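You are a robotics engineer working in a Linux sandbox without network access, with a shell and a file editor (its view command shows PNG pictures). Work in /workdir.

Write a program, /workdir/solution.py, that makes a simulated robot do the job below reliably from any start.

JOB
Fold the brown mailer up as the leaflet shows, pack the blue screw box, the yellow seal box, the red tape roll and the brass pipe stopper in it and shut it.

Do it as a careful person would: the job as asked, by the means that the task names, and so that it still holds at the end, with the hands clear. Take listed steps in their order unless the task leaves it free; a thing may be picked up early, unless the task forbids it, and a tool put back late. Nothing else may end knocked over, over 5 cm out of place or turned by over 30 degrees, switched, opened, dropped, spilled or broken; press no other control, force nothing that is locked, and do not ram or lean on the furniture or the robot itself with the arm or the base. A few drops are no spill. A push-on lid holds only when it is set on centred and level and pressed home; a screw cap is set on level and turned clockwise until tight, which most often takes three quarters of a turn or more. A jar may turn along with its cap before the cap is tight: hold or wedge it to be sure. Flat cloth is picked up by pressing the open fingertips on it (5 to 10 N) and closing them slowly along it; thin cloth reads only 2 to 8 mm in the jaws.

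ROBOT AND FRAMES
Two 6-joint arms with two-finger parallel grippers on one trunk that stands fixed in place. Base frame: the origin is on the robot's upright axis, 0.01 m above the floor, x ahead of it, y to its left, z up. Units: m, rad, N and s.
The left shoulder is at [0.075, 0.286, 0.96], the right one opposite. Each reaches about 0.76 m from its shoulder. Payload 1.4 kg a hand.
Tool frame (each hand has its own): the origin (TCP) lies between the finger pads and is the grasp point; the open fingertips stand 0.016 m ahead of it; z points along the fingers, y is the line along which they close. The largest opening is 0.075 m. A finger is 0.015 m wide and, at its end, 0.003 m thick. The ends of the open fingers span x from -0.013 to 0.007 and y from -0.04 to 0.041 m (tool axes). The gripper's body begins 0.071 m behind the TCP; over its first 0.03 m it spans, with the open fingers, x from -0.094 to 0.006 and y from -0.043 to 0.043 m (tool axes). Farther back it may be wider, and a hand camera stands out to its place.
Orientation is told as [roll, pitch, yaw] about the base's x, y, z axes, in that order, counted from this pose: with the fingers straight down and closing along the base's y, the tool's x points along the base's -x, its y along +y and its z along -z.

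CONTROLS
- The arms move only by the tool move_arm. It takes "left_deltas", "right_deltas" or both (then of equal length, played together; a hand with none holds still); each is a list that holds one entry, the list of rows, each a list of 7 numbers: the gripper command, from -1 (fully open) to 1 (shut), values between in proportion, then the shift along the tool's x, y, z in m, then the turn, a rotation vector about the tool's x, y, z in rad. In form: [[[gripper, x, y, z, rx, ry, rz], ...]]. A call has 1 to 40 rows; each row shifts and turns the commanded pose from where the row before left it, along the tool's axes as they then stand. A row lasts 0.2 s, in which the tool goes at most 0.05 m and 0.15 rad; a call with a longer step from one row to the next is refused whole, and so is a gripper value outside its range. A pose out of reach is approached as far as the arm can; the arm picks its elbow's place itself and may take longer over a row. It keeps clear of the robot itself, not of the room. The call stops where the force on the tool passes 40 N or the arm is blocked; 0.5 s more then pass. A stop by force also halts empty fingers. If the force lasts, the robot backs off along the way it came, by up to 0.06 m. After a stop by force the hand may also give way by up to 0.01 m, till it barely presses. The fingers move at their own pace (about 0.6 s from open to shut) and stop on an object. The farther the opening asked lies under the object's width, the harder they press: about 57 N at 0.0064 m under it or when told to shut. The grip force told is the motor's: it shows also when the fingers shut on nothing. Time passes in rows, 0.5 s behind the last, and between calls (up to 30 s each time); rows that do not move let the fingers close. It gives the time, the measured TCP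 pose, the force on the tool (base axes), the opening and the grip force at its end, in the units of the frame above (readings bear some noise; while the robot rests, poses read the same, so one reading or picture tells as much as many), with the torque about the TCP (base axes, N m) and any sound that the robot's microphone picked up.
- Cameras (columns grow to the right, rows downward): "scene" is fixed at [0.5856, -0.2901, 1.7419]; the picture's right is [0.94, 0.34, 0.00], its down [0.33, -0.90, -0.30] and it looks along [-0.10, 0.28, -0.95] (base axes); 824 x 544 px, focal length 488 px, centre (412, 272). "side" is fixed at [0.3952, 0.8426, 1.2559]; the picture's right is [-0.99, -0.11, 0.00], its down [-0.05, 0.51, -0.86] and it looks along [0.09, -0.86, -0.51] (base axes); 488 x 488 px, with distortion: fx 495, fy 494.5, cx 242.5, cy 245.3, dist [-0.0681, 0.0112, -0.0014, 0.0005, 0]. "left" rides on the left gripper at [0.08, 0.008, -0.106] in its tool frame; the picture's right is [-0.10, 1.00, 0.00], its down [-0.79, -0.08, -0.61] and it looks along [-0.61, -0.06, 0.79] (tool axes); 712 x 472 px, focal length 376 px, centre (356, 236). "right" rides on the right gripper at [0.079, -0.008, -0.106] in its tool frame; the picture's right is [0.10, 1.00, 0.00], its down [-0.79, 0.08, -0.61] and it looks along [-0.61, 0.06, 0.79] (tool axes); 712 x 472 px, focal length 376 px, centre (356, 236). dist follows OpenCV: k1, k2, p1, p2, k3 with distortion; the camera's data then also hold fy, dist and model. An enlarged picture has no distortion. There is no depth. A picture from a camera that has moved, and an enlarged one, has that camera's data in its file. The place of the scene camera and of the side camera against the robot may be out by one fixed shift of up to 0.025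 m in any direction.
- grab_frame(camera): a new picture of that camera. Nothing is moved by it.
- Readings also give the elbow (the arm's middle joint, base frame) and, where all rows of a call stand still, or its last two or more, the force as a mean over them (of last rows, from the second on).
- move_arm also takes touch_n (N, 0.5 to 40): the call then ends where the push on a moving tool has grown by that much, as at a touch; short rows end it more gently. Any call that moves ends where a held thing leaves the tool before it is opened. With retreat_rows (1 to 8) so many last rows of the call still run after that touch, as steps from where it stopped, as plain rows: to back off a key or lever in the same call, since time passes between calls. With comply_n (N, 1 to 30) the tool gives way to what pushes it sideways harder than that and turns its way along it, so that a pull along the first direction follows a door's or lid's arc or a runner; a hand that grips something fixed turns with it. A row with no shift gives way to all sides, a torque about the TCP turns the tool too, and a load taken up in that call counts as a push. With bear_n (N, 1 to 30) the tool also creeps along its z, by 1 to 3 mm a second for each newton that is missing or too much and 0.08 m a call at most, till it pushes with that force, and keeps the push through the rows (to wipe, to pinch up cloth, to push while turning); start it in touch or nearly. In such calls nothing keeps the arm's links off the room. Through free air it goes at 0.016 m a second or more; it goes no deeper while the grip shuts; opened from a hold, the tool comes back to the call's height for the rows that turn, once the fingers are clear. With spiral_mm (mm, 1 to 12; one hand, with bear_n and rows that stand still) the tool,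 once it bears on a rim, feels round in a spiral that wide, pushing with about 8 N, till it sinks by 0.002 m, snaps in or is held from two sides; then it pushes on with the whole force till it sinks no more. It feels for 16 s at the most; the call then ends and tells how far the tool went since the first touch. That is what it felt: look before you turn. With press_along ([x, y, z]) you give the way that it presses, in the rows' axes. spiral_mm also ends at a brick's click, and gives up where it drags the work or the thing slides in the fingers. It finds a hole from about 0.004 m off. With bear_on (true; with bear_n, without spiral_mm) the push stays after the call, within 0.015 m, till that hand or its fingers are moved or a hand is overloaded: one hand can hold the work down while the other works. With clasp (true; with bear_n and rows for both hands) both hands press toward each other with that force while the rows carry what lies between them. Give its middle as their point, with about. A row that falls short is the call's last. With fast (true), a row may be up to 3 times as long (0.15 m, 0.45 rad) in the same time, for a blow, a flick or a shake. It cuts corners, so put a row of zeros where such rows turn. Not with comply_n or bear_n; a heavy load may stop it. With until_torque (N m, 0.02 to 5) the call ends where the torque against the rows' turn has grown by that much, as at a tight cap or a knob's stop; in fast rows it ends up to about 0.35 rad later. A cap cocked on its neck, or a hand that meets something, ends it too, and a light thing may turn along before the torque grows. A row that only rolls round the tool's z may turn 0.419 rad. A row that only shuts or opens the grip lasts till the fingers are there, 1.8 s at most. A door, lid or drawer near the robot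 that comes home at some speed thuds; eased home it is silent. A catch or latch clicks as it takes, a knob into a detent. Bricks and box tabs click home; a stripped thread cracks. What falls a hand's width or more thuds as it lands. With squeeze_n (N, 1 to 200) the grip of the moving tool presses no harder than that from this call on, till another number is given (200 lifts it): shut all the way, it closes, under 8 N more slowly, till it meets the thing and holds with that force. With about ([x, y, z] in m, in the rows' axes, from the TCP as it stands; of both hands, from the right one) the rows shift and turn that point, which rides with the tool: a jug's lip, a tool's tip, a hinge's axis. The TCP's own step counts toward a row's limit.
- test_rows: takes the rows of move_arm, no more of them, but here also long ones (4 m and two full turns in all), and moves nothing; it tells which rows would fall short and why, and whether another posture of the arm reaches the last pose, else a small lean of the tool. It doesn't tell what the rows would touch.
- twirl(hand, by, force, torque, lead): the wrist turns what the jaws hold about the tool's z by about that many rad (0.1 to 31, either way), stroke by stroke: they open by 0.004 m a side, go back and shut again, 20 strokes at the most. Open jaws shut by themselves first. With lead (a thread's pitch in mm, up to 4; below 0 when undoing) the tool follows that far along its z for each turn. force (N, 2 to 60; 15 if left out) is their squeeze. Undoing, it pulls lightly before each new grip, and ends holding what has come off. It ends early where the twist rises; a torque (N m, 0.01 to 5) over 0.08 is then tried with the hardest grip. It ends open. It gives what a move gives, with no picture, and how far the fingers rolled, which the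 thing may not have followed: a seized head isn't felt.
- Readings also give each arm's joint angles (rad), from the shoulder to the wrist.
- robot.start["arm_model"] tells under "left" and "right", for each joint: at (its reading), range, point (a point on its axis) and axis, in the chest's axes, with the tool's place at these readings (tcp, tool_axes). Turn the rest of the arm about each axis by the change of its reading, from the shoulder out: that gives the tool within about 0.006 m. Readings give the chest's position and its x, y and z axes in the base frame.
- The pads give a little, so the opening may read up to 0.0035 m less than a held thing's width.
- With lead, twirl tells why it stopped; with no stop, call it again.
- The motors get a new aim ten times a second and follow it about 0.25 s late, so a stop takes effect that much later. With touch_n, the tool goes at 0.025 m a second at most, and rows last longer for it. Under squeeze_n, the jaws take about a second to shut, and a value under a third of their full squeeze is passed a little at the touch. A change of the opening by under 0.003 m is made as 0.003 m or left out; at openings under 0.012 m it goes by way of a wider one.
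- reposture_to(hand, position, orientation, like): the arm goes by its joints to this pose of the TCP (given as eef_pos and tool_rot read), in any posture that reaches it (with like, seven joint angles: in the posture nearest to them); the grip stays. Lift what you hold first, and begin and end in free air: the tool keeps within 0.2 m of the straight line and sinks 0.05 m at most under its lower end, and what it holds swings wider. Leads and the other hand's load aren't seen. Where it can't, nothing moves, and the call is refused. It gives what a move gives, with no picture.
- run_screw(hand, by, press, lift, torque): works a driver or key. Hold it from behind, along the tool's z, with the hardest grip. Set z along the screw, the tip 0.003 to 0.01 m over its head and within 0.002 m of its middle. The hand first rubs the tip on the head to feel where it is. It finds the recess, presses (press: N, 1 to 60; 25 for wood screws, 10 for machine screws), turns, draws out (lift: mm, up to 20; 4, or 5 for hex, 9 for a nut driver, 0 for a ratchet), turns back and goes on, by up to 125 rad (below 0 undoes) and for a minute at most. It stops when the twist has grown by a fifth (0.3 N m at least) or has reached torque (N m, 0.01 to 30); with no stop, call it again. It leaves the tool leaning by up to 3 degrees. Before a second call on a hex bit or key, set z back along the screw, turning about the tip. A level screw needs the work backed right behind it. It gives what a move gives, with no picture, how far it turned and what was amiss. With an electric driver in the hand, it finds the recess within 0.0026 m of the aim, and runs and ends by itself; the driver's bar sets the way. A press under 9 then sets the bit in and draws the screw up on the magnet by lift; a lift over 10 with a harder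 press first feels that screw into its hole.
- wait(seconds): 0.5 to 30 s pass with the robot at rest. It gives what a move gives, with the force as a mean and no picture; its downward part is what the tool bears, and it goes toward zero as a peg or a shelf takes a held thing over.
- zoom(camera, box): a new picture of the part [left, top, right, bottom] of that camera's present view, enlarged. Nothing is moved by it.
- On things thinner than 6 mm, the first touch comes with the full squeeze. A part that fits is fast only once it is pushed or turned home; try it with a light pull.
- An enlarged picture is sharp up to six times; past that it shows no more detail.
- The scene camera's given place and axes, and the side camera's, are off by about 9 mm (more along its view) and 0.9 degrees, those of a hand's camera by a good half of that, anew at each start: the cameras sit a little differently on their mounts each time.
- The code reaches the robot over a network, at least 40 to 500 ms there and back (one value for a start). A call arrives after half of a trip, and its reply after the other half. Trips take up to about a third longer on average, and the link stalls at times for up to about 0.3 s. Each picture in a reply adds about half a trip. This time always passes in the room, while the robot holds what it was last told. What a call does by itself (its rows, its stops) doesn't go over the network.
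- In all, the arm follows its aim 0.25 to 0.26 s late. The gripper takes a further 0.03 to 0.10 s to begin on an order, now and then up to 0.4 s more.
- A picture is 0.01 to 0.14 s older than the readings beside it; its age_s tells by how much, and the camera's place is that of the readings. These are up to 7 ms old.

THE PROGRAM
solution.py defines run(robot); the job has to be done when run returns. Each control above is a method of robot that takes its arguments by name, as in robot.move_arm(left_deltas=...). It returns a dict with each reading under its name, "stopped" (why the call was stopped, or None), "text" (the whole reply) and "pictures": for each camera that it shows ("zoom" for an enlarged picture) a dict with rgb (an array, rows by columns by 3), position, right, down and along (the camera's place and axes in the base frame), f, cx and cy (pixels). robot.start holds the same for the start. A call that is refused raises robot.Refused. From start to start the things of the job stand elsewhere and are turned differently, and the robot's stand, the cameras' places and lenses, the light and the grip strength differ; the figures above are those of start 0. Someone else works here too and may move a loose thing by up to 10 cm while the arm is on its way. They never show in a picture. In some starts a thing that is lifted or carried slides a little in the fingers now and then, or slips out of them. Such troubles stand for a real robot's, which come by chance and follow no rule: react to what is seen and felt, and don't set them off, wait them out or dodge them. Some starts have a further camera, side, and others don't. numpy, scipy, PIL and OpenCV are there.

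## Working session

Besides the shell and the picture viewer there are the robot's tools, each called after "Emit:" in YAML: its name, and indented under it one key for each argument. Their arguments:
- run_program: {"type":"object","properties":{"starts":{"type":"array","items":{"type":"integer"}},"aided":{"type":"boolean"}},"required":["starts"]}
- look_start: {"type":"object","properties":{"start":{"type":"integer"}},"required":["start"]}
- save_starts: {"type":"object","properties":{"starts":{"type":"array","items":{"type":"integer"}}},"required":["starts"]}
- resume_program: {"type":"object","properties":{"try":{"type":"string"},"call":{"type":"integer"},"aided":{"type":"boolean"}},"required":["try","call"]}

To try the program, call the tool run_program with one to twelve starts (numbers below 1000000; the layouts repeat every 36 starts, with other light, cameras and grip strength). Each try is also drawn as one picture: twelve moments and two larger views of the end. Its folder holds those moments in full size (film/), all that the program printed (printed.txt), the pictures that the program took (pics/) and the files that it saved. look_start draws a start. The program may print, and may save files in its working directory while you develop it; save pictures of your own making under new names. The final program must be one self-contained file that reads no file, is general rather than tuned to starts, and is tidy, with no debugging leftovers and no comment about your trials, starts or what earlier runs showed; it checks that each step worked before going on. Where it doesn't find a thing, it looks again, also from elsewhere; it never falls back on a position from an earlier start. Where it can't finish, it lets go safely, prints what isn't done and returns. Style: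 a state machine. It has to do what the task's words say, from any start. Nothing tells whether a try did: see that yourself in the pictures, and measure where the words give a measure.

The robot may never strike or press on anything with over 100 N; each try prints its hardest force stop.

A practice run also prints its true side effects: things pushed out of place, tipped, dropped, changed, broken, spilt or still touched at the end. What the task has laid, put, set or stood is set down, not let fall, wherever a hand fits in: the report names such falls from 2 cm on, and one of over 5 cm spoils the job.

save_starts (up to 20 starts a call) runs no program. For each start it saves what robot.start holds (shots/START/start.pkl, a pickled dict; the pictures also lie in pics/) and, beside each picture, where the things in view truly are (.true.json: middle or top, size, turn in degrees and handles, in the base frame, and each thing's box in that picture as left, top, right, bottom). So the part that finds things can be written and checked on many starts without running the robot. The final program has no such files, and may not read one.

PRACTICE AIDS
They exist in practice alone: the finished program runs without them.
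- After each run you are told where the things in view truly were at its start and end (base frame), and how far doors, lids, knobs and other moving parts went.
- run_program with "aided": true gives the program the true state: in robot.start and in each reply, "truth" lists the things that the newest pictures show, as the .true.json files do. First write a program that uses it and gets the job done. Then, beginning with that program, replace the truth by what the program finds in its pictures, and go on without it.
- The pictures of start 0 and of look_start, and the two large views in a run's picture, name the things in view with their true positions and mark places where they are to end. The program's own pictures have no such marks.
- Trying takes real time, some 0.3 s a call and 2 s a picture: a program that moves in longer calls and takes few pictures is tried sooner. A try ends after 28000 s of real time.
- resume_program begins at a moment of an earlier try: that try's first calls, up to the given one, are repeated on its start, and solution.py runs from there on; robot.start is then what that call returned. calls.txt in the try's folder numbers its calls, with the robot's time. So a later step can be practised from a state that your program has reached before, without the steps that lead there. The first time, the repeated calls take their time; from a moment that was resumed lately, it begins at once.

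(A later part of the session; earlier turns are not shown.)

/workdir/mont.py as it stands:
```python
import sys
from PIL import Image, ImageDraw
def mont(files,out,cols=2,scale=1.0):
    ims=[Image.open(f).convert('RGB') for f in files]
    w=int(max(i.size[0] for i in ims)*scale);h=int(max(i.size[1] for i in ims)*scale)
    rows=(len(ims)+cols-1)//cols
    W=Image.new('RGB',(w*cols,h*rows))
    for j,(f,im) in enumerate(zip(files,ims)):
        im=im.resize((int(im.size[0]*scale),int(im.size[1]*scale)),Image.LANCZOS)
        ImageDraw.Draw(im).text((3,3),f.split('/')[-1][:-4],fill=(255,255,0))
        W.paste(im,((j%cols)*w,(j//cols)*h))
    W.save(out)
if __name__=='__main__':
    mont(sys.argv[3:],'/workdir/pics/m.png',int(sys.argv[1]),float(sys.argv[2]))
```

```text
truly, at the end (base frame, m): brown mailer middle [0.357, 0.044, 0.757], turned -96.0 degrees; blue screw box middle [0.381, 0.087, 0.766], turned 174.0 degrees; brown mailer inside top [0.361, 0.044, 0.758], turned -96.0 degrees; yellow seal box middle [0.38, 0.003, 0.766], turned 174.0 degrees; red tape roll middle [0.341, 0.052, 0.766], turned 163.0 degrees; brass pipe stopper middle [0.325, 0.005, 0.768], turned 113.0 degrees; brown mailer left front ear middle [0.335, 0.137, 0.788], turned to 89.5 degrees (shut 90.0, open 0.0); brown mailer left wall top middle [0.366, 0.134, 0.822], turned to 91.8 degrees (shut 90.0, open 0.0); brown mailer left outer wall middle [0.367, 0.137, 0.79], turned to 89.6 degrees (shut 90.0, open 0.0); brown mailer left inner wall middle [0.366, 0.13, 0.79], turned to 87.5 degrees (shut 90.0, open 0.0); brown mailer left lid wing middle [0.366, 0.12, 0.796], turned to 103.2 degrees (shut 90.0, open 0.0); brown mailer left back ear middle [0.397, 0.13, 0.788], turned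 to 89.5 degrees (shut 90.0, open 0.0); brown mailer front wall middle [0.3, 0.05, 0.789], turned to 89.4 degrees (shut 90.0, open 0.0); brown mailer tuck flap middle [0.303, 0.05, 0.788], turned to 88.1 degrees (shut 90.0, open 0.0); brown mailer right wall top middle [0.347, -0.045, 0.822], turned to 90.1 degrees (shut 90.0, open 0.0)
truly, parts that move: brown mailer front wall turns from 90 (shut) to 0 (open) degrees: 0 at the start, 0 to 146.8 on the way, 89.4 at the end; brown mailer back wall turns from 90 (shut) to 0 (open) degrees: -0 at the start, -0.2 to 90.9 on the way, 90.9 at the end; brown mailer right outer wall turns from 90 (shut) to 0 (open) degrees: -0 at the start, -0.1 to 90.4 on the way, 89.6 at the end; brown mailer right front ear turns from 90 (shut) to 0 (open) degrees: -0 at the start, -24 to 159.2 on the way, 89.5 at the end; brown mailer left outer wall turns from 90 (shut) to 0 (open) degrees: -0 at the start, -0.1 to 90.5 on the way, 89.6 at the end; brown mailer right back ear turns from 90 (shut) to 0 (open) degrees: 0 at the start, 0 to 166.6 on the way, 89.5 at the end; brown mailer right wall top turns from 90 (shut) to 0 (open) degrees: 0 at the start, -3.2 to 91.9 on the way, 90.1 at the end; brown mailer left front ear turns from 90 (shut) to 0 (open) degrees: -0 at the start, -24 to 158.8 on the way, 89.5 at the end
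The mailer is folded, packed and shut.

start 124: the program ran to its end; ended at 1609 s after 546 calls; force stops 0; side effects: none; picture: runs/115_start124/film.png
truly, at the start (base frame, m): brown mailer middle [0.356, 0.179, 0.751], turned -33.0 degrees; blue screw box middle [0.648, -0.071, 0.762], turned -132.0 degrees; brown mailer inside top [0.358, 0.182, 0.753], turned -33.0 degrees; yellow seal box middle [0.733, -0.069, 0.762], turned -132.0 degrees; red tape roll middle [0.649, 0.02, 0.762], turned -136.0 degrees; brass pipe stopper middle [0.59, -0.025, 0.764], turned -136.0 degrees; brown mailer front wall middle [0.308, 0.104, 0.751], turned to 0.0 degrees (shut 90.0, open 0.0); brown mailer left front ear middle [0.212, 0.167, 0.751], turned to -0.0 degrees (shut 90.0, open 0.0); brown mailer left outer wall middle [0.25, 0.247, 0.751], turned to -0.0 degrees (shut 90.0, open 0.0); brown mailer right front ear middle [0.405, 0.043, 0.751], turned to -0.0 degrees (shut 90.0, open 0.0); brown mailer back wall middle [0.404, 0.254, 0.751], turned to -0.0 degrees (shut 90.0, open 0.0); brown mailer left wall top middle [0.22, 0.266, 0.751], turned to 0.0 degrees (shut 90.0, open 0.0); brown mailer right outer wall middle [0.462, 0.11, 0.751], turned to -0.0 degrees (shut 90.0, open 0.0); brown mailer left back ear middle [0.307, 0.315, 0.751], turned to 0.0 degrees (shut 90.0, open 0.0); brown mailer left inner wall middle [0.19, 0.286, 0.751], turned to 0.0 degrees (shut 90.0, open 0.0); brown mailer right wall top middle [0.492, 0.091, 0.751], turned to 0.0 degrees (shut 90.0, open 0.0)
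truly, at the end (base frame, m): brown mailer middle [0.383, 0.079, 0.751], turned -98.0 degrees; blue screw box middle [0.409, 0.119, 0.761], turned 173.0 degrees; brown mailer inside top [0.387, 0.078, 0.753], turned -98.0 degrees; yellow seal box middle [0.401, 0.037, 0.761], turned 173.0 degrees; red tape roll middle [0.362, 0.083, 0.761], turned -136.0 degrees; brass pipe stopper middle [0.352, 0.035, 0.763], turned -68.0 degrees; brown mailer left front ear middle [0.364, 0.173, 0.783], turned to 89.5 degrees (shut 90.0, open 0.0); brown mailer left wall top middle [0.396, 0.168, 0.816], turned to 90.9 degrees (shut 90.0, open 0.0); brown mailer left outer wall middle [0.396, 0.172, 0.784], turned to 89.6 degrees (shut 90.0, open 0.0); brown mailer left inner wall middle [0.395, 0.165, 0.784], turned to 88.5 degrees (shut 90.0, open 0.0); brown mailer left lid wing middle [0.395, 0.155, 0.791], turned to 103.2 degrees (shut 90.0, open 0.0); brown mailer front wall middle [0.327, 0.087, 0.784], turned to 89.3 degrees (shut 90.0, open 0.0); brown mailer tuck flap middle [0.329, 0.087, 0.783], turned to 88.3 degrees (shut 90.0, open 0.0); brown mailer left back ear middle [0.426, 0.164, 0.782], turned to 89.5 degrees (shut 90.0, open 0.0); brown mailer lid middle [0.383, 0.079, 0.814], turned to 91.3 degrees (shut 90.0, open 0.0)
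truly, parts that move: brown mailer front wall turns from 90 (shut) to 0 (open) degrees: 0 at the start, 0 to 147.5 on the way, 89.3 at the end; brown mailer left front ear turns from 90 (shut) to 0 (open) degrees: -0 at the start, -26.3 to 159.4 on the way, 89.5 at the end; brown mailer left outer wall turns from 90 (shut) to 0 (open) degrees: -0 at the start, -0.5 to 90.4 on the way, 89.6 at the end; brown mailer right front ear turns from 90 (shut) to 0 (open) degrees: -0 at the start, -26.3 to 159.8 on the way, 89.5 at the end; brown mailer back wall turns from 90 (shut) to 0 (open) degrees: -0 at the start, -0.2 to 91.1 on the way, 91.1 at the end; brown mailer left wall top turns from 90 (shut) to 0 (open) degrees: 0 at the start, -3.1 to 92.5 on the way, 90.9 at the end; brown mailer right outer wall turns from 90 (shut) to 0 (open) degrees: -0 at the start, -0.1 to 90.4 on the way, 89.6 at the end; brown mailer left back ear turns from 90 (shut) to 0 (open) degrees: 0 at the start, 0 to 165.8 on the way, 89.5 at the end
The mailer is folded, packed and shut.

start 136: the program ran to its end; ended at 1983 s after 638 calls; force stops 0; side effects: none; picture: runs/115_start136/film.png
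truly, at the start (base frame, m): brown mailer middle [0.338, 0.215, 0.756], turned -26.0 degrees; blue screw box middle [0.598, -0.052, 0.767], turned -145.0 degrees; brown mailer inside top [0.34, 0.219, 0.758], turned -26.0 degrees; yellow seal box middle [0.68, -0.069, 0.767], turned -145.0 degrees; red tape roll middle [0.619, 0.036, 0.767], turned -149.0 degrees; brass pipe stopper middle [0.551, 0.005, 0.769], turned -149.0 degrees; brown mailer front wall middle [0.3, 0.135, 0.756], turned to 0.0 degrees (shut 90.0, open 0.0); brown mailer left front ear middle [0.197, 0.186, 0.756], turned to -0.0 degrees (shut 90.0, open 0.0); brown mailer left outer wall middle [0.225, 0.27, 0.756], turned to -0.0 degrees (shut 90.0, open 0.0); brown mailer left wall top middle [0.192, 0.285, 0.756], turned to 0.0 degrees (shut 90.0, open 0.0); brown mailer right front ear middle [0.404, 0.086, 0.756], turned to -0.0 degrees (shut 90.0, open 0.0); brown mailer back wall middle [0.377, 0.295, 0.756], turned to -0.0 degrees (shut 90.0, open 0.0); brown mailer left back ear middle [0.273, 0.344, 0.756], turned to 0.0 degrees (shut 90.0, open 0.0); brown mailer left inner wall middle [0.161, 0.3, 0.756], turned to 0.0 degrees (shut 90.0, open 0.0); brown mailer right outer wall middle [0.452, 0.16, 0.756], turned to -0.0 degrees (shut 90.0, open 0.0); brown mailer right back ear middle [0.48, 0.244, 0.756], turned to 0.0 degrees (shut 90.0, open 0.0)
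truly, at the end (base frame, m): brown mailer middle [0.391, 0.081, 0.756], turned -96.0 degrees; blue screw box middle [0.413, 0.119, 0.766], turned 174.0 degrees; brown mailer inside top [0.395, 0.08, 0.758], turned -96.0 degrees; yellow seal box middle [0.41, 0.042, 0.766], turned 175.0 degrees; red tape roll middle [0.372, 0.083, 0.766], turned 155.0 degrees; brass pipe stopper middle [0.363, 0.034, 0.768], turned -67.0 degrees; brown mailer left wall top middle [0.4, 0.17, 0.821], turned to 89.4 degrees (shut 90.0, open 0.0); brown mailer left outer wall middle [0.401, 0.174, 0.789], turned to 89.6 degrees (shut 90.0, open 0.0); brown mailer left inner wall middle [0.4, 0.166, 0.79], turned to 90.0 degrees (shut 90.0, open 0.0); brown mailer left lid wing middle [0.4, 0.157, 0.796], turned to 103.2 degrees (shut 90.0, open 0.0); brown mailer front wall middle [0.334, 0.087, 0.789], turned to 89.2 degrees (shut 90.0, open 0.0); brown mailer tuck flap middle [0.337, 0.086, 0.788], turned to 88.3 degrees (shut 90.0, open 0.0); brown mailer lid middle [0.391, 0.081, 0.819], turned to 91.3 degrees (shut 90.0, open 0.0)
truly, parts that move: brown mailer front wall turns from 90 (shut) to 0 (open) degrees: 0 at the start, 0 to 148 on the way, 89.2 at the end; brown mailer left front ear turns from 90 (shut) to 0 (open) degrees: -0 at the start, -28.4 to 159.3 on the way, 89.5 at the end; brown mailer left outer wall turns from 90 (shut) to 0 (open) degrees: -0 at the start, -0.1 to 90.5 on the way, 89.6 at the end; brown mailer left wall top turns from 90 (shut) to 0 (open) degrees: 0 at the start, -3.5 to 90.6 on the way, 89.4 at the end; brown mailer right front ear turns from 90 (shut) to 0 (open) degrees: -0 at the start, -27.7 to 159.9 on the way, 89.5 at the end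; brown mailer back wall turns from 90 (shut) to 0 (open) degrees: -0 at the start, -0.1 to 91.2 on the way, 91.1 at the end; brown mailer left back ear turns from 90 (shut) to 0 (open) degrees: 0 at the start, 0 to 159.1 on the way, 89.5 at the end; brown mailer left inner wall turns from 90 (shut) to 0 (open) degrees: 0 at the start, 0 to 139.5 on the way, 90 at the end
The mailer is folded, packed and shut.

start 131: the program ran to its end; ended at 1627 s after 552 calls; force stops 1, the hardest at 40 N; side effects: none; picture: runs/115_start131/film.png
truly, at the start (base frame, m): brown mailer middle [0.334, 0.185, 0.747], turned -73.0 degrees; blue screw box middle [0.65, -0.122, 0.758], turned -59.0 degrees; brown mailer inside top [0.337, 0.186, 0.749], turned -73.0 degrees; yellow seal box middle [0.672, -0.04, 0.758], turned -59.0 degrees; red tape roll middle [0.563, -0.095, 0.758], turned -63.0 degrees; brass pipe stopper middle [0.59, -0.164, 0.76], turned -63.0 degrees; brown mailer front wall middle [0.249, 0.159, 0.747], turned to 0.0 degrees (shut 90.0, open 0.0); brown mailer right front ear middle [0.283, 0.049, 0.747], turned to -0.0 degrees (shut 90.0, open 0.0); brown mailer right outer wall middle [0.37, 0.064, 0.747], turned to -0.0 degrees (shut 90.0, open 0.0); brown mailer back wall middle [0.419, 0.211, 0.747], turned to -0.0 degrees (shut 90.0, open 0.0); brown mailer right wall top middle [0.381, 0.03, 0.747], turned to 0.0 degrees (shut 90.0, open 0.0); brown mailer left front ear middle [0.216, 0.269, 0.747], turned to -0.0 degrees (shut 90.0, open 0.0); brown mailer right back ear middle [0.451, 0.1, 0.747], turned to 0.0 degrees (shut 90.0, open 0.0); brown mailer left outer wall middle [0.297, 0.305, 0.747], turned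 to -0.0 degrees (shut 90.0, open 0.0); brown mailer right inner wall middle [0.391, -0.004, 0.747], turned to 0.0 degrees (shut 90.0, open 0.0); brown mailer left back ear middle [0.384, 0.32, 0.747], turned to 0.0 degrees (shut 90.0, open 0.0)
truly, at the end (base frame, m): brown mailer middle [0.357, 0.04, 0.747], turned -98.0 degrees; blue screw box middle [0.398, 0.065, 0.757], turned -98.0 degrees; brown mailer inside top [0.361, 0.039, 0.749], turned -98.0 degrees; yellow seal box middle [0.378, -0.005, 0.757], turned -6.0 degrees; red tape roll middle [0.359, 0.075, 0.757], turned -171.0 degrees; brass pipe stopper middle [0.332, -0.007, 0.759], turned -68.0 degrees; brown mailer left front ear middle [0.338, 0.134, 0.779], turned to 89.5 degrees (shut 90.0, open 0.0); brown mailer left wall top middle [0.369, 0.129, 0.812], turned to 91.3 degrees (shut 90.0, open 0.0); brown mailer left outer wall middle [0.37, 0.133, 0.78], turned to 89.6 degrees (shut 90.0, open 0.0); brown mailer left inner wall middle [0.369, 0.126, 0.78], turned to 88.0 degrees (shut 90.0, open 0.0); brown mailer right wall top middle [0.345, -0.049, 0.812], turned to 90.6 degrees (shut 90.0, open 0.0); brown mailer left lid wing middle [0.369, 0.116, 0.786], turned to 103.3 degrees (shut 90.0, open 0.0); brown mailer right front ear middle [0.314, -0.045, 0.779], turned to 89.5 degrees (shut 90.0, open 0.0); brown mailer right outer wall middle [0.345, -0.053, 0.78], turned to 89.6 degrees (shut 90.0, open 0.0); brown mailer right inner wall middle [0.346, -0.046, 0.78], turned to 88.8 degrees (shut 90.0, open 0.0); brown mailer right lid wing middle [0.348, -0.036, 0.786], turned to 102.2 degrees (shut 90.0, open 0.0)
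truly, parts that move: brown mailer front wall turns from 90 (shut) to 0 (open) degrees: 0 at the start, 0 to 147.4 on the way, 89.2 at the end; brown mailer right front ear turns from 90 (shut) to 0 (open) degrees: -0 at the start, -27.1 to 159.8 on the way, 89.5 at the end; brown mailer right outer wall turns from 90 (shut) to 0 (open) degrees: -0 at the start, -0.1 to 90.4 on the way, 89.6 at the end; brown mailer back wall turns from 90 (shut) to 0 (open) degrees: -0 at the start, -0.1 to 91.2 on the way, 91.2 at the end; brown mailer right wall top turns from 90 (shut) to 0 (open) degrees: 0 at the start, -3.1 to 92.2 on the way, 90.6 at the end; brown mailer left front ear turns from 90 (shut) to 0 (open) degrees: -0 at the start, -25.9 to 159.1 on the way, 89.5 at the end; brown mailer right back ear turns from 90 (shut) to 0 (open) degrees: 0 at the start, 0 to 167.3 on the way, 89.5 at the end; brown mailer left outer wall turns from 90 (shut) to 0 (open) degrees: -0 at the start, -0.1 to 90.4 on the way, 89.6 at the end
Setback in lift_edges: stopped in row 10 (left hand): the force on the tool passed its limit at 40 N (the readings are from after the stop); the commanded pose is now the measured one
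Setback in pack_goods: the right arm cannot make this move
The mailer is folded, packed and shut.

start 132: the program ran to its end; ended at 1524 s after 529 calls; force stops 0; side effects: none; picture: runs/115_start132/film.png
truly, at the start (base frame, m): brown mailer middle [0.334, 0.247, 0.758], turned -66.0 degrees; blue screw box middle [0.651, 0.08, 0.769], turned 143.0 degrees; brown mailer inside top [0.337, 0.248, 0.76], turned -66.0 degrees; yellow seal box middle [0.661, -0.003, 0.769], turned 143.0 degrees; red tape roll middle [0.742, 0.088, 0.769], turned 139.0 degrees; brass pipe stopper middle [0.691, 0.142, 0.771], turned 139.0 degrees; brown mailer back wall middle [0.415, 0.283, 0.758], turned to -0.0 degrees (shut 90.0, open 0.0); brown mailer left back ear middle [0.367, 0.387, 0.758], turned to 0.0 degrees (shut 90.0, open 0.0); brown mailer left outer wall middle [0.282, 0.362, 0.758], turned to -0.0 degrees (shut 90.0, open 0.0); brown mailer left wall top middle [0.268, 0.394, 0.758], turned to 0.0 degrees (shut 90.0, open 0.0); brown mailer front wall middle [0.253, 0.21, 0.758], turned to 0.0 degrees (shut 90.0, open 0.0); brown mailer lid middle [0.495, 0.318, 0.758], turned to -0.0 degrees (shut 90.0, open 0.0); brown mailer left lid wing middle [0.452, 0.415, 0.758], turned to 0.0 degrees (shut 90.0, open 0.0); brown mailer left front ear middle [0.207, 0.316, 0.758], turned to -0.0 degrees (shut 90.0, open 0.0); brown mailer left inner wall middle [0.253, 0.427, 0.758], turned to 0.0 degrees (shut 90.0, open 0.0); brown mailer right back ear middle [0.461, 0.177, 0.758], turned to 0.0 degrees (shut 90.0, open 0.0)
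truly, at the end (base frame, m): brown mailer middle [0.379, 0.067, 0.758], turned -96.0 degrees; blue screw box middle [0.417, 0.101, 0.768], turned 86.0 degrees; brown mailer inside top [0.383, 0.067, 0.76], turned -96.0 degrees; yellow seal box middle [0.397, 0.03, 0.768], turned 179.0 degrees; red tape roll middle [0.369, 0.106, 0.768], turned 135.0 degrees; brass pipe stopper middle [0.351, 0.024, 0.77], turned 118.0 degrees; brown mailer left front ear middle [0.357, 0.16, 0.79], turned to 89.5 degrees (shut 90.0, open 0.0); brown mailer left wall top middle [0.389, 0.157, 0.824], turned to 89.7 degrees (shut 90.0, open 0.0); brown mailer left outer wall middle [0.389, 0.16, 0.791], turned to 89.6 degrees (shut 90.0, open 0.0); brown mailer left inner wall middle [0.388, 0.153, 0.792], turned to 89.6 degrees (shut 90.0, open 0.0); brown mailer left lid wing middle [0.388, 0.143, 0.798], turned to 103.2 degrees (shut 90.0, open 0.0); brown mailer left back ear middle [0.419, 0.153, 0.789], turned to 89.5 degrees (shut 90.0, open 0.0); brown mailer front wall middle [0.322, 0.074, 0.791], turned to 89.4 degrees (shut 90.0, open 0.0); brown mailer tuck flap middle [0.325, 0.073, 0.79], turned to 88.2 degrees (shut 90.0, open 0.0); brown mailer lid middle [0.379, 0.067, 0.821], turned to 91.4 degrees (shut 90.0, open 0.0)
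truly, parts that move: brown mailer back wall turns from 90 (shut) to 0 (open) degrees: -0 at the start, -0.2 to 91 on the way, 91 at the end; brown mailer left back ear turns from 90 (shut) to 0 (open) degrees: 0 at the start, 0 to 163.3 on the way, 89.5 at the end; brown mailer left outer wall turns from 90 (shut) to 0 (open) degrees: -0 at the start, -0.7 to 90.4 on the way, 89.6 at the end; brown mailer left wall top turns from 90 (shut) to 0 (open) degrees: 0 at the start, -2.9 to 91.6 on the way, 89.7 at the end; brown mailer front wall turns from 90 (shut) to 0 (open) degrees: 0 at the start, 0 to 147.1 on the way, 89.4 at the end; brown mailer lid turns from 90 (shut) to 0 (open) degrees: -0 at the start, -1 to 91.4 on the way, 91.4 at the end; brown mailer left lid wing turns from 90 (shut) to 0 (open) degrees: 0 at the start, 0 to 172 on the way, 103.2 at the end; brown mailer left front ear turns from 90 (shut) to 0 (open) degrees: -0 at the start, -25 to 159.2 on the way, 89.5 at the end
Setback in lift_edges: the blank is not where it was
Setback in lift_edges: the blank is not where it was
Setback in lift_edges: the blank is not where it was
The mailer is folded, packed and shut.
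```

```bash
cd /workdir; grep -v ': ok' /tmp/p36.txt | cut -c1-250; grep -c ': ok' /tmp/p36.txt; head -20 runs/115_start112/log.txt | cut -c1-200; ls runs/115_start112 runs/115_start112/pics | head -50 | tr '\n' ' '; cat src/40_vision.py; python3 mont.py 2 1 runs/115_start112/pics/*scene.png runs/115_start112/v0.png >/dev/null
```

```text
36
== 0 find_blank
V0 c4 0.00/0 d 0 0 0 0 | 
!! 4 the blank is not to be seen
   at find_blank survey from_above
S1 c5 failed  @409 415 -1 y-55 t0
== 5 find_blank
V2 c7 0.00/0 d 0 0 0 0 | 
!! 7 the blank is not to be seen
   at find_blank survey from_above
S3 c8 failed  @409 415 -1 y-55 t0
== 8 find_blank
V4 c10 0.00/0 d 0 0 0 0 | 
!! 10 the blank is not to be seen
   at find_blank survey from_above
S5 c11 failed  @409 415 -1 y-55 t0
== 11 find_blank
V6 c13 0.00/0 d 0 0 0 0 | 
!! 13 the blank is not to be seen
   at find_blank survey from_above
S7 c14 failed  @409 415 -1 y-55 t0
runs/115_start112: calls.txt film film.png log.txt pics printed.txt r0.pkl r0.png r1.pkl r1.png r2.pkl r2.png r3.pkl r3.png r4.pkl r4.png r5.pkl r5.png r6.pkl r6.png r7.pkl r7.png solution.py st.pkl start.pkl v0.png v1.png v2.png v3.png v4.png v5.png v6.png v7.png  runs/115_start112/pics: 000_left.json 000_left.png 000_right.json 000_right.png 000_scene.json 000_scene.png 000_side.json 000_side.png 005_scene.json 005_scene.png 006_zoom.json 006_zoom.png 007_zoom.json 007_zoom.png # ---------------------------------------------------------------- pictures

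BROWN = .34     # log(red / blue) of the card beyond that of grey things


def camera_pose(picture):
    return axes(np.array(picture['position']) * 1000, picture['right'], picture['along'])


def disc(size):
    return cv2.getStructuringElement(cv2.MORPH_ELLIPSE, (size, size))


class View:
    """A picture with its camera and its colour features; tints counts the colours in that camera's earlier ones."""

    def __init__(self, picture, pose, tints=0):
        self.pose, self.rgb = pose, np.asarray(picture['rgb'])
        self.focal = np.array([picture['f'], picture.get('fy') or picture['f']])
        self.centre = np.array([picture['cx'], picture['cy']])
        self.size = np.array(self.rgb.shape[1::-1])
        if picture.get('dist') is not None:
            lens = np.r_[np.c_[np.diag(self.focal), self.centre - .5], [Z]]
            self.rgb = cv2.undistort(self.rgb, lens, np.array(picture['dist'], float))
        red, green, blue = np.moveaxis(cv2.GaussianBlur(self.rgb.astype(np.float32), (0, 0), .7) + 3, -1, 0)
        self.light = np.log((red + green + blue) / 3)
        warm, fresh = np.log(red / blue), np.log(green / np.sqrt(red * blue))
        self.fresh = fresh - np.median(fresh[abs(fresh) < .15])
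        self.tints = tints + np.histogram(warm[(green > 60) & (red < 250) & (abs(self.fresh) < .1)], 100, (-.2, .8))[0]
        counts = ndimage.gaussian_filter1d(self.tints * 1., 2) + 1
        grey = -.195 + .01 * np.argmax(np.sqrt(counts[:50]) + np.sqrt(counts[34:84]))
        self.warm = warm - np.float32(grey)
        likely = (abs(self.fresh) < .1) & (self.warm < 2 * BROWN)
        self.card = np.clip(self.warm / BROWN, 0, 1) * likely
        self.brown = red - np.float32(np.exp(grey)) * blue
        self.seen = np.ones(red.shape, np.float32)

    def project(self, points, pose=None):
        local = apply(inv(self.pose if pose is None else pose), points)
        depth = local[..., 2]
        return self.centre + self.focal * local[..., :2] / np.maximum(depth, 1)[..., None], depth

    def pixels(self):
        return np.stack(np.meshgrid(*map(np.arange, self.size)), -1) + .5

    def rays(self, pixels):
        flat = (np.asarray(pixels, float) - self.centre) / self.focal
        return np.concatenate([flat, np.ones(flat.shape[:-1] + (1,))], -1) @ self.pose[:3, :3].T

    def on_plane(self, pixels, height):
        rays = self.rays(pixels)
        return self.pose[:3, 3] + rays * ((height - self.pose[2, 3]) / np.minimum(rays[..., 2:], -1e-3))

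    @staticmethod
    def sample(image, pixels):
        pixels = np.clip(pixels - .5, -9, 9999).astype(np.float32)
        return cv2.remap(image, pixels.reshape(len(pixels), -1, 2), None, cv2.INTER_LINEAR).reshape(pixels.shape[:-1])

    def coloured(self, hues):
        hue = (np.arctan2(self.fresh, self.warm) / DEG - hues[0]) % 360
        mask = ((hue < hues[1] - hues[0]) & (np.hypot(self.fresh, self.warm - .15) > .5)).astype(np.uint8)
        return cv2.morphologyEx(cv2.morphologyEx(mask, cv2.MORPH_OPEN, disc(3)), cv2.MORPH_CLOSE, disc(5))

    def hide_balls(self, centres, radii):
        for pixel, depth, radius in zip(*self.project(centres), radii):
            if depth > radius + 20:
                cv2.circle(self.seen, pixel.astype(int).tolist(), int(self.focal[0] * (radius + 14) / depth), 0, -1)

    def hide_box(self, corners):
        ends = (np.array(corners) - self.pose[:3, 3])[:, None, None] / self.rays(self.pixels())
        self.seen[np.maximum(ends.min(0).max(-1), 0) < ends.max(0).min(-1)] = 0

    def hide_hand(self, tool, width):
        blade = [(7, -1, 17), (-6, -1, 17), (7, 4, 17), (-6, 4, 17),
                 (7, -1, -66), (-80, -1, -66), (7, 26, -66), (-80, 26, -66)]
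        body = list(product((9, -99), (-max(44, width / 2 + 26), max(44, width / 2 + 26)), (-63, -110)))
        for corners in [(np.array(blade) + [0, width / 2, 0]) * [1, k, 1] for k in (1, -1)] + [body]:
            hull = cv2.convexHull(self.project(apply(tool, corners))[0].astype(np.int32))
            cv2.fillPoly(self.seen, [hull], 0)
            cv2.polylines(self.seen, [hull], True, 0, 9)


def find_apex(view, near):
    """The pixel of the fingertip that points up the picture near this one."""
    left, top = int(near[0]) - 36, int(near[1]) - 36
    patch = cv2.GaussianBlur(view.rgb[top:top + 84, left:left + 72, 0].astype(np.float32), (0, 0), .6)
    patch = cv2.resize(patch, None, fx=4, fy=4, interpolation=cv2.INTER_CUBIC)
    dark, bright = np.percentile(patch[-40:], 10), np.median(patch[:120])
    limit = dark + .4 * (bright - dark)
    for _ in range(3):
        labels, _ = ndimage.label(cv2.morphologyEx((patch < limit).astype(np.uint8), cv2.MORPH_OPEN,
                                                   cv2.getStructuringElement(cv2.MORPH_ELLIPSE, (13, 13))))
        counts = np.bincount(labels[-1], minlength=2)[1:]
        rows, columns = np.nonzero(labels == counts.argmax() + 1)
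        if not counts.any() or rows.min() < 8:
            return None
        end = rows.min()
        crown = columns[rows < end + 14]
        middle = int(crown.mean())
        dark = np.median(patch[rows, columns][rows < end + 50])
        bright = np.median(patch[max(0, end - 24):end - 6, max(0, middle - 24):middle + 24])
        limit = (dark + bright) / 2
    if bright < 1.5 * dark or np.ptp(crown) > 44:
        return None
    return np.array([left + (crown.mean() + .5) / 4, top + np.sort(rows)[12] / 4])


def find_camera_place(view, mount):
    """Where on the tool the hand's camera sits, by the tips of the open fingers."""
    tips = np.array([(6, -OPEN / 2 - 1.5, 15.5), (6, OPEN / 2 + 1.5, 15.5)])
    pixels = [find_apex(view, near) for near in view.project(tips, mount)[0]]
    if any(pixel is None for pixel in pixels):
        return None
    rays = view.rays(pixels) @ view.pose[:3, :3] @ mount[:3, :3].T
    lengths = np.linalg.lstsq(np.c_[-rays[0], rays[1]], tips[1] - tips[0], rcond=None)[0]
    return (tips - rays * lengths[:, None]).mean(0)


class Rims:
    """The rims of the mailer that a view should show: outlines, and cut edges in front of card."""

    def __init__(self, view, place, angles):
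        frames, eye = place @ panel_frames(angles), view.pose[:3, 3]
        own = frames[EDGE_PANEL]
        middle, face = carried(own, EDGE_POINT), own[:, :3, 2]
        out = carried(own, EDGE_OUT) - own[:, :3, 3]
        raised = middle[:, 2] > place[2, 3] + 6
        bare = EDGE_CUT & raised & (dot(out, unit(eye - middle)) > .3)
        lift = np.sign(dot(face, eye - middle)) * CARD / 2 * ~bare
        points = middle + face * lift[:, None]
        pixel, depth = view.project(points)
        normal = unit((view.project(points + cross(face, out))[0] - pixel)[:, ::-1] * [-1, 1])
        normal *= np.sign(dot(normal, view.project(points + out)[0] - pixel))[:, None]
        shown = (depth > 30) & (view.sample(view.seen, pixel) > .9) & (first_hit(frames, eye, points) > 1 - 5 / depth)
        beside = normal * np.clip(2 * view.focal[0] / np.maximum(depth, 1), 2, 5)[:, None]
        outer, inner = (np.isfinite(first_hit(frames, eye, eye + view.rays(pixel + k * beside))) for k in (1, -2))
        outline = inner & ~outer
        keep = shown & (outline | bare)
        self.panel, self.flat = EDGE_PANEL[keep], (EDGE_POINT + lift[:, None] * Z)[keep]
        self.pixel, self.normal, self.outline, self.depth = pixel[keep], normal[keep], outline[keep], depth[keep]
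        crowd = np.exp(-(cdist(self.pixel, self.pixel) * self.depth / view.focal[0]) ** 2 / 8).sum(1)
        self.worth = np.minimum(1, 1.7 / crowd)         # points that fall together count as one

    def search(self, view, reach):
        """For each rim point how many pixels outward the picture shows it, and how clearly."""
        blur = max(1., reach / 10)
        steps = np.arange(-reach - 3 * blur - 4, reach + 3 * blur + 4.1, .5)
        line = self.pixel[:, None] + self.normal[:, None] * steps[:, None]
        beside = 1.5 * self.normal[:, None, ::-1] * [-1, 1]

        def profile(image, sigma, order=0):
            values = sum(view.sample(image, line + k * beside) for k in (-1, 0, 1)) / 3
            return ndimage.gaussian_filter1d(values, 2 * sigma, 1, order) * (5 * sigma) ** order
        step = np.clip(-profile(view.card, blur + 1, 1), 0, 1)
        sharp = -profile(view.brown, blur, 1) / np.maximum(profile(view.brown, blur).max(1, keepdims=True), 8)
        groove = profile(view.light, max(blur, 2), 2) * profile(view.card, 5) * .8
        score = np.where(self.outline[:, None], np.minimum(3 * step, 1) * sharp, groove)
        score *= (profile(view.seen, blur + 1) > .97) * (abs(steps) <= reach)
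        rows, best = np.arange(len(score)), (score * (1 - .4 * (steps / reach) ** 2)).argmax(1)
        before, peak, after = (score[rows, best + k] for k in (-1, 0, 1))
        fine = np.clip(.25 * (before - after) / np.minimum(before - 2 * peak + after, -1e-6), -.5, .5)
        return steps[best] + fine, peak * (before > 0) * (after > 0)


def find_mailer(view, place, angles, reach, turns):
    """The mailer's rough place on the table, up to reach away and turned by one of the turns."""
    cell, half = 3, 120
    span = np.arange(-half - reach // cell, half + reach // cell + 1) * cell
    ground = apply(place, np.stack([*np.meshgrid(span, span), np.zeros((len(span),) * 2)], -1))
    pixels, depth = view.project(ground)
    shown = (np.clip(4 * view.sample(view.card, pixels) - 2, -1, 1) * view.sample(view.seen, pixels) * (depth > 30))
    inner = ground[reach // cell:, reach // cell:][:2 * half + 1, :2 * half + 1]
    shape = np.isfinite(first_hit(place @ panel_frames(angles), view.pose[:3, 3], inner.reshape(-1, 3)))
    shape = shape.reshape(inner.shape[:2]).astype(np.float32)
    found = []
    for angle in turns:
        turned = cv2.warpAffine(shape, cv2.getRotationMatrix2D((half, half), -float(angle), 1), shape.shape)
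        scores = cv2.matchTemplate(shown.astype(np.float32), turned, cv2.TM_CCORR)
        away = span[half:len(span) - half]
        scores -= .5 * np.hypot(*np.meshgrid(away, away)) + abs(angle)
        row, column = np.unravel_index(scores.argmax(), scores.shape)
        found.append((scores.max(), away[column], away[row], 0, angle))
    return place @ level(*max(found)[1:])


def find_angle(view, place, angles, name, choices):
    """Of the choices, the fold angle at which the picture shows most of the rims that move with it."""
    def score(angle):
        rims = Rims(view, place, {**angles, name: angle})
        return dot(np.minimum(rims.search(view, 5)[1], .6) - .15, rims.worth) if len(rims.panel) else 0
    return max(choices, key=score)


@dataclass
class Fit:
    place: np.ndarray
    angles: dict
    matched: np.ndarray     # rim points of each panel that the picture shows where they should be
    share: float            # of all rim points that it should show


def fit_mailer(view, place, angles, doubt, free=(), reaches=(14, 8, 4, 3, 3)):
    """Moves the mailer's place, within about doubt, and the free angles onto the picture's edges."""
    def state(v):
        return place @ from_vector(v), {**angles, **{n: angles.get(n, 0) + d for n, d in zip(loose, v[6:])}}
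    loose = {**{name: 1.5 for name, angle in angles.items() if abs(angle) > 5}, **dict.fromkeys(free, 10)}
    spread = np.r_[doubt, list(loose.values())]
    v = np.zeros(len(spread))
    for reach in reaches:
        rims = Rims(view, *state(v))
        if len(rims.panel) < 10:
            return Fit(place, angles, np.zeros(len(NAMES)), 0)
        offset, clarity = rims.search(view, reach)
        target = rims.pixel + rims.normal * offset[:, None]
        weight = (clarity > .25) * np.where(rims.outline, 1, .5)

        def misses(v):
            moved, folds = state(v)
            points = carried((moved @ panel_frames(folds))[rims.panel], rims.flat)
            return np.r_[dot(view.project(points)[0] - target, rims.normal) * weight, 2 * v / spread]

        def loss(squares):
            out = np.array([np.log1p(squares), 1 / (1 + squares), 0 * squares])
            out[0, -len(v):], out[1, -len(v):] = squares[-len(v):], 1
            return out
        v = least_squares(misses, v, loss=loss, f_scale=reach / 5, max_nfev=8).x
    good = (weight > 0) * (abs(misses(v)[:-len(v)]) < 2) * rims.worth
    return Fit(*state(v), np.bincount(rims.panel, good, len(NAMES)), good.sum() / rims.worth.sum())


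def evenly(corners):
    """Points evenly spread round a polygon."""
    ring = np.r_[corners, corners[:1]]
    lengths = np.r_[0, np.cumsum(norm(np.diff(ring, axis=0)))]
    return np.stack([np.interp(np.linspace(0, lengths[-1], 60), lengths, part) for part in ring.T], -1)


def fit_thing(view, kind, stance, start, rim):
    """Moves a thing that rests in this stance from start onto the rim of a patch.

    Gives how likely it lies so, how well its outline fits, and the thing.
    """
    size = abs(stance[:3, :3]) @ kind.size
    points, normals = (apply(stance, part) for part in kind.skin())
    points[:, 2] += size[2] / 2
    scale = view.project(start[:3, 3])[1] / view.focal[0]

    def shown(frame):
        facing = dot(normals, unit(apply(inv(frame), view.pose[:3, 3]) - points))
        return view.project(apply(frame, points[facing >= min(.12, np.quantile(facing, .8))]))[0]

    def gaps(v):
        return (outside(fence(shown(start @ level(*v[:2], 0, v[2]))), rim) + .5) * scale
    v, slack = np.zeros(3), 1 + scale + size.max() / 80
    for soft in (size.max() / 5, 2 * slack):      # what hides a part of the thing only draws the patch's rim inward
        v = least_squares(lambda v: np.maximum(gap := gaps(v), soft * np.tanh(gap / soft)), v, max_nfev=10).x
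    frame = start @ level(*v[:2], 0, v[2])
    areas = [cv2.contourArea(cv2.convexHull(np.float32(pixels))) for pixels in (rim, shown(frame))]
    score = np.exp(-(gaps(v) / slack) ** 2 / 2).mean() * min(areas) / max(areas)
    lying = Lying(frame, size, kind.rounding * round(abs(stance[2, 2])), kind.hollow)
    top = evenly(view.project(replace(lying, size=size - 5).outline() + size[2] * Z)[0])
    own, ground, shows = (np.stack([view.sample(view.warm, pixels), view.sample(view.fresh, pixels)], -1)
                          for pixels in (*(rim + k * (rim - rim.mean(0)) for k in (-.15, .2)), top))
    bare = norm(shows - np.median(ground, 0)) < .3 * norm(np.median(own, 0) - np.median(ground, 0))
    return score - bare.mean() / 2, score, lying


def find_patches(view, kind, floor):
    """Rim and foot of each patch that has about a kind's colour and size; floor tells the height under a point."""
    contours = cv2.findContours(view.coloured(kind.hues), cv2.RETR_EXTERNAL, cv2.CHAIN_APPROX_NONE)[0]
    patches, parted = [], combinations(sorted(contours, key=cv2.contourArea)[-5:], 2)       # as by a label
    for contour in [*contours, *(np.r_[a, b] for a, b in parted if cdist(a[:, 0], b[:, 0]).min() < len(b) / 6)]:
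        corners = cv2.convexHull(contour)[:, 0]
        rim = evenly(corners + .5)
        height = floor(view.on_plane(rim.mean(0), floor(0 * Z) + kind.size[2] / 2))
        middle = view.on_plane(rim.mean(0), height + kind.size[2] / 2)
        share = cv2.contourArea(corners) * (view.project(middle)[1] / view.focal[0]) ** 2 / np.prod(kind.size[:2])
        if .15 < share < 2.5 and norm(middle[:2]) < 1100:
            patches.append((abs(np.log(share)), rim, np.r_[middle[:2], height]))
    return [patch[1:] for patch in sorted(patches, key=lambda patch: patch[0])[:4]]


def find_thing(view, kind, floor):
    """The thing of this kind that fits one of the patches best, or None."""
    patches = find_patches(view, kind, floor)
    for stances, need in (([np.eye(4)], .62), ([turn(0, np.pi), turn(0, np.pi / 2), turn(1, np.pi / 2)], .8)):
        _, score, lying = max((fit_thing(view, kind, stance, level(*foot, yaw) @ shift(y=kind.size[1] / 12), rim)
                               for (rim, foot), stance, yaw in product(patches, stances, range(0, 360, 45))),
                              key=lambda fit: fit[0], default=(0, 0, None))
        view.score = score
        if score > need:
            return lying
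    return None


def find_leaflet(view, place):
    """Points on the table around the largest printed area with brown drawings that is not the blank, or None."""
    ground = view.on_plane(view.pixels(), place[2, 3])
    known = (panel_at(apply(inv(place), ground)) >= 0) | (view.fresh > .2) | (view.seen < .5)
    ink = (cv2.morphologyEx(view.light, cv2.MORPH_BLACKHAT, disc(7)) > .12) > cv2.dilate(np.uint8(known), disc(25))
    printed = cv2.morphologyEx(cv2.morphologyEx(np.uint8(ink), cv2.MORPH_CLOSE, disc(35)), cv2.MORPH_OPEN, disc(21))
    drawn = ((view.card > .6) & (view.light > np.median(view.light) - .8)
             & (cv2.morphologyEx(view.light, cv2.MORPH_BLACKHAT, np.ones((41, 41))) > .3))
    labels = ndimage.label(printed)[0]
    counts = np.bincount(labels[drawn], minlength=2)[1:]
    return ground[labels == counts.argmax() + 1] if counts.max() > 400 else None
```

View /workdir/pics/m.png

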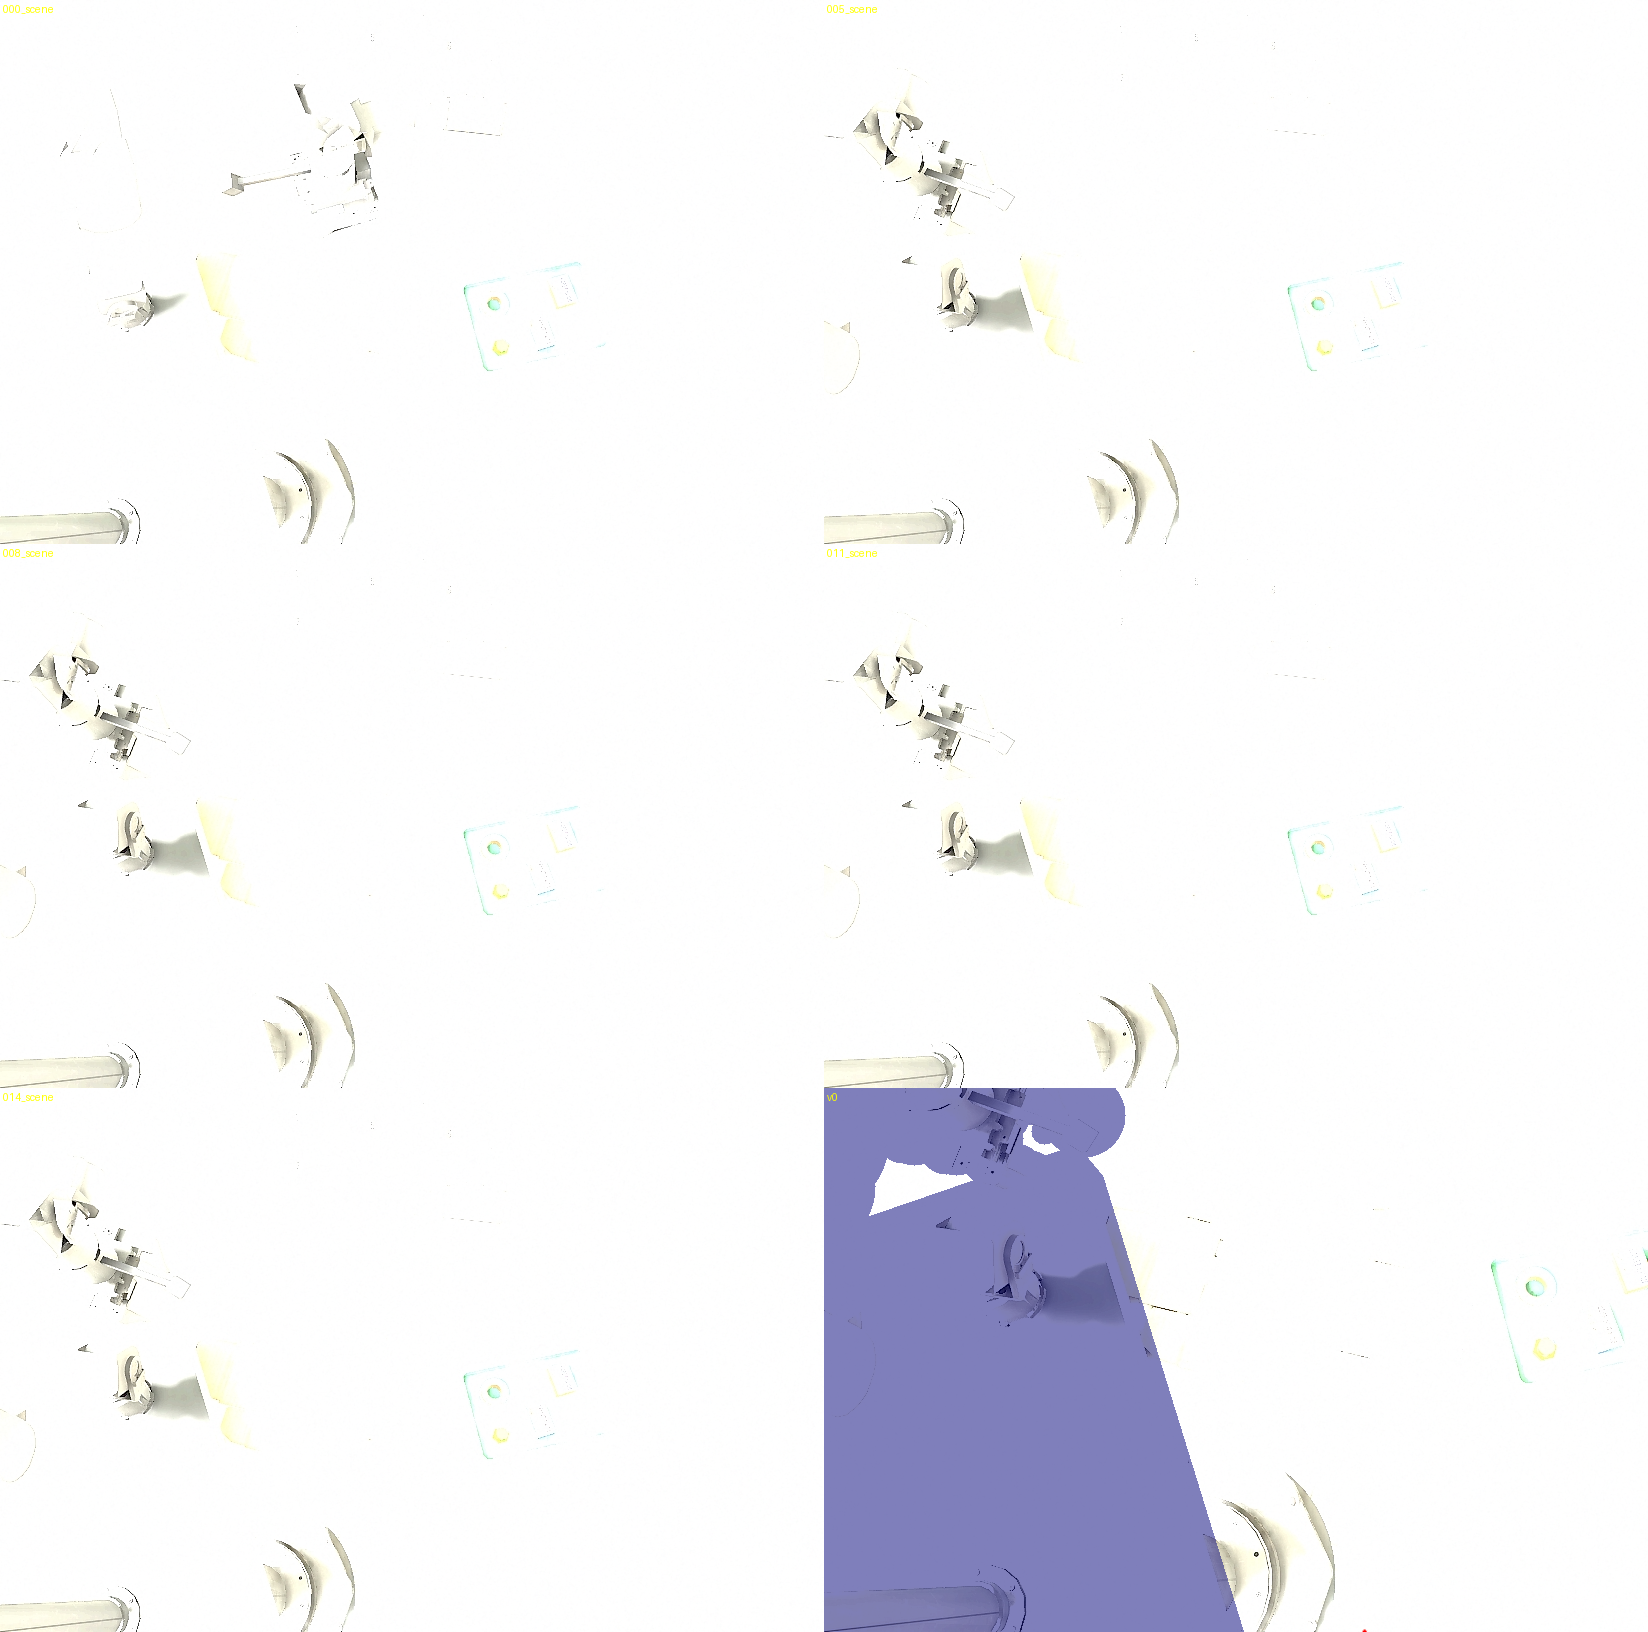

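Emit:
save_starts:
  starts: [112]

```text
shots/112: start.pkl, pics/000_scene.true.json, pics/000_right.true.json, pics/000_left.true.json, pics/000_side.true.json
```

```bash
cd /workdir && ls shots/112/pics; python3 mont.py 4 0.45 runs/115_start112/pics/000_*.png shots/112/pics/*.png >/dev/null
```

```text
000_left.json
000_left.png
000_left.true.json
000_right.json
000_right.png
000_right.true.json
000_scene.json
000_scene.png
000_scene.true.json
000_side.json
000_side.png
000_side.true.json
```

View /workdir/pics/m.png

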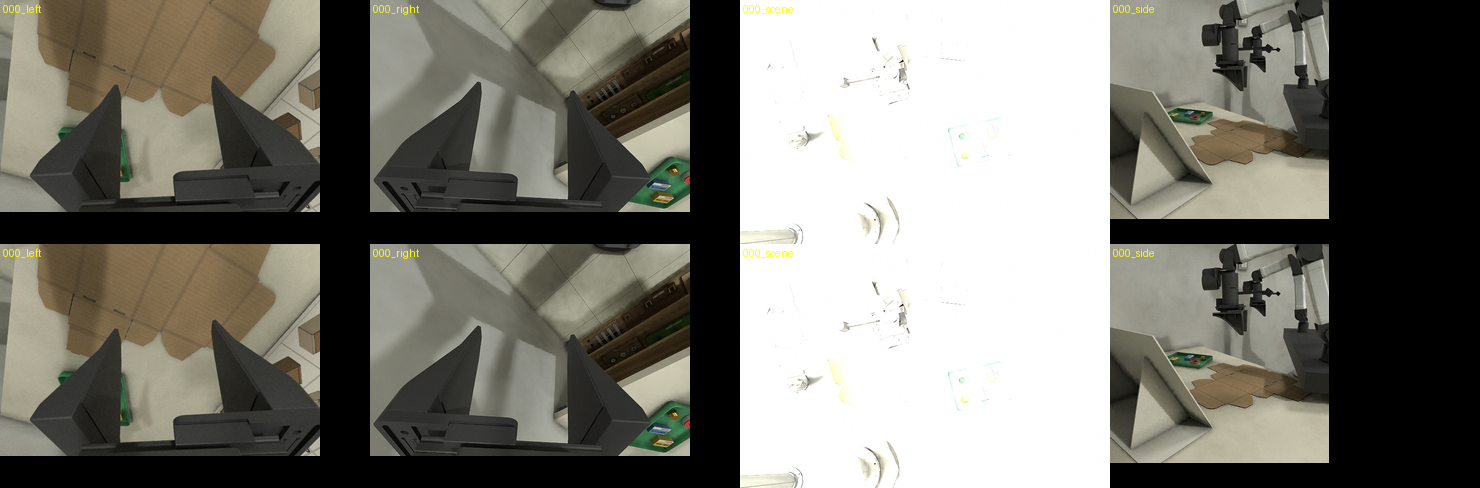

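Emit:
save_starts:
  starts: [200,201,202,203,204,205,206,207,208,209,210,211,212,213,214,215,216,217,218,219]

```text
shots/200: start.pkl, pics/000_scene.true.json, pics/000_right.true.json, pics/000_left.true.json, pics/000_side.true.json
shots/201: start.pkl, pics/000_scene.true.json, pics/000_right.true.json, pics/000_left.true.json, pics/000_side.true.json
shots/202: start.pkl, pics/000_scene.true.json, pics/000_right.true.json, pics/000_left.true.json, pics/000_side.true.json
shots/203: start.pkl, pics/000_scene.true.json, pics/000_right.true.json, pics/000_left.true.json, pics/000_side.true.json
shots/204: start.pkl, pics/000_scene.true.json, pics/000_right.true.json, pics/000_left.true.json, pics/000_side.true.json
shots/205: start.pkl, pics/000_scene.true.json, pics/000_right.true.json, pics/000_left.true.json, pics/000_side.true.json
shots/206: start.pkl, pics/000_scene.true.json, pics/000_right.true.json, pics/000_left.true.json, pics/000_side.true.json
shots/207: start.pkl, pics/000_scene.true.json, pics/000_right.true.json, pics/000_left.true.json, pics/000_side.true.json
shots/208: start.pkl, pics/000_scene.true.json, pics/000_right.true.json, pics/000_left.true.json, pics/000_side.true.json
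shots/209: start.pkl, pics/000_scene.true.json, pics/000_right.true.json, pics/000_left.true.json, pics/000_side.true.json
shots/210: start.pkl, pics/000_scene.true.json, pics/000_right.true.json, pics/000_left.true.json, pics/000_side.true.json
shots/211: start.pkl, pics/000_scene.true.json, pics/000_right.true.json, pics/000_left.true.json, pics/000_side.true.json
shots/212: start.pkl, pics/000_scene.true.json, pics/000_right.true.json, pics/000_left.true.json, pics/000_side.true.json
shots/213: start.pkl, pics/000_scene.true.json, pics/000_right.true.json, pics/000_left.true.json, pics/000_side.true.json
shots/214: start.pkl, pics/000_scene.true.json, pics/000_right.true.json, pics/000_left.true.json, pics/000_side.true.json
shots/215: start.pkl, pics/000_scene.true.json, pics/000_right.true.json, pics/000_left.true.json, pics/000_side.true.json
shots/216: start.pkl, pics/000_scene.true.json, pics/000_right.true.json, pics/000_left.true.json, pics/000_side.true.json
shots/217: start.pkl, pics/000_scene.true.json, pics/000_right.true.json, pics/000_left.true.json, pics/000_side.true.json
shots/218: start.pkl, pics/000_scene.true.json, pics/000_right.true.json, pics/000_left.true.json, pics/000_side.true.json
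shots/219: start.pkl, pics/000_scene.true.json, pics/000_right.true.json, pics/000_left.true.json, pics/000_side.true.json
```

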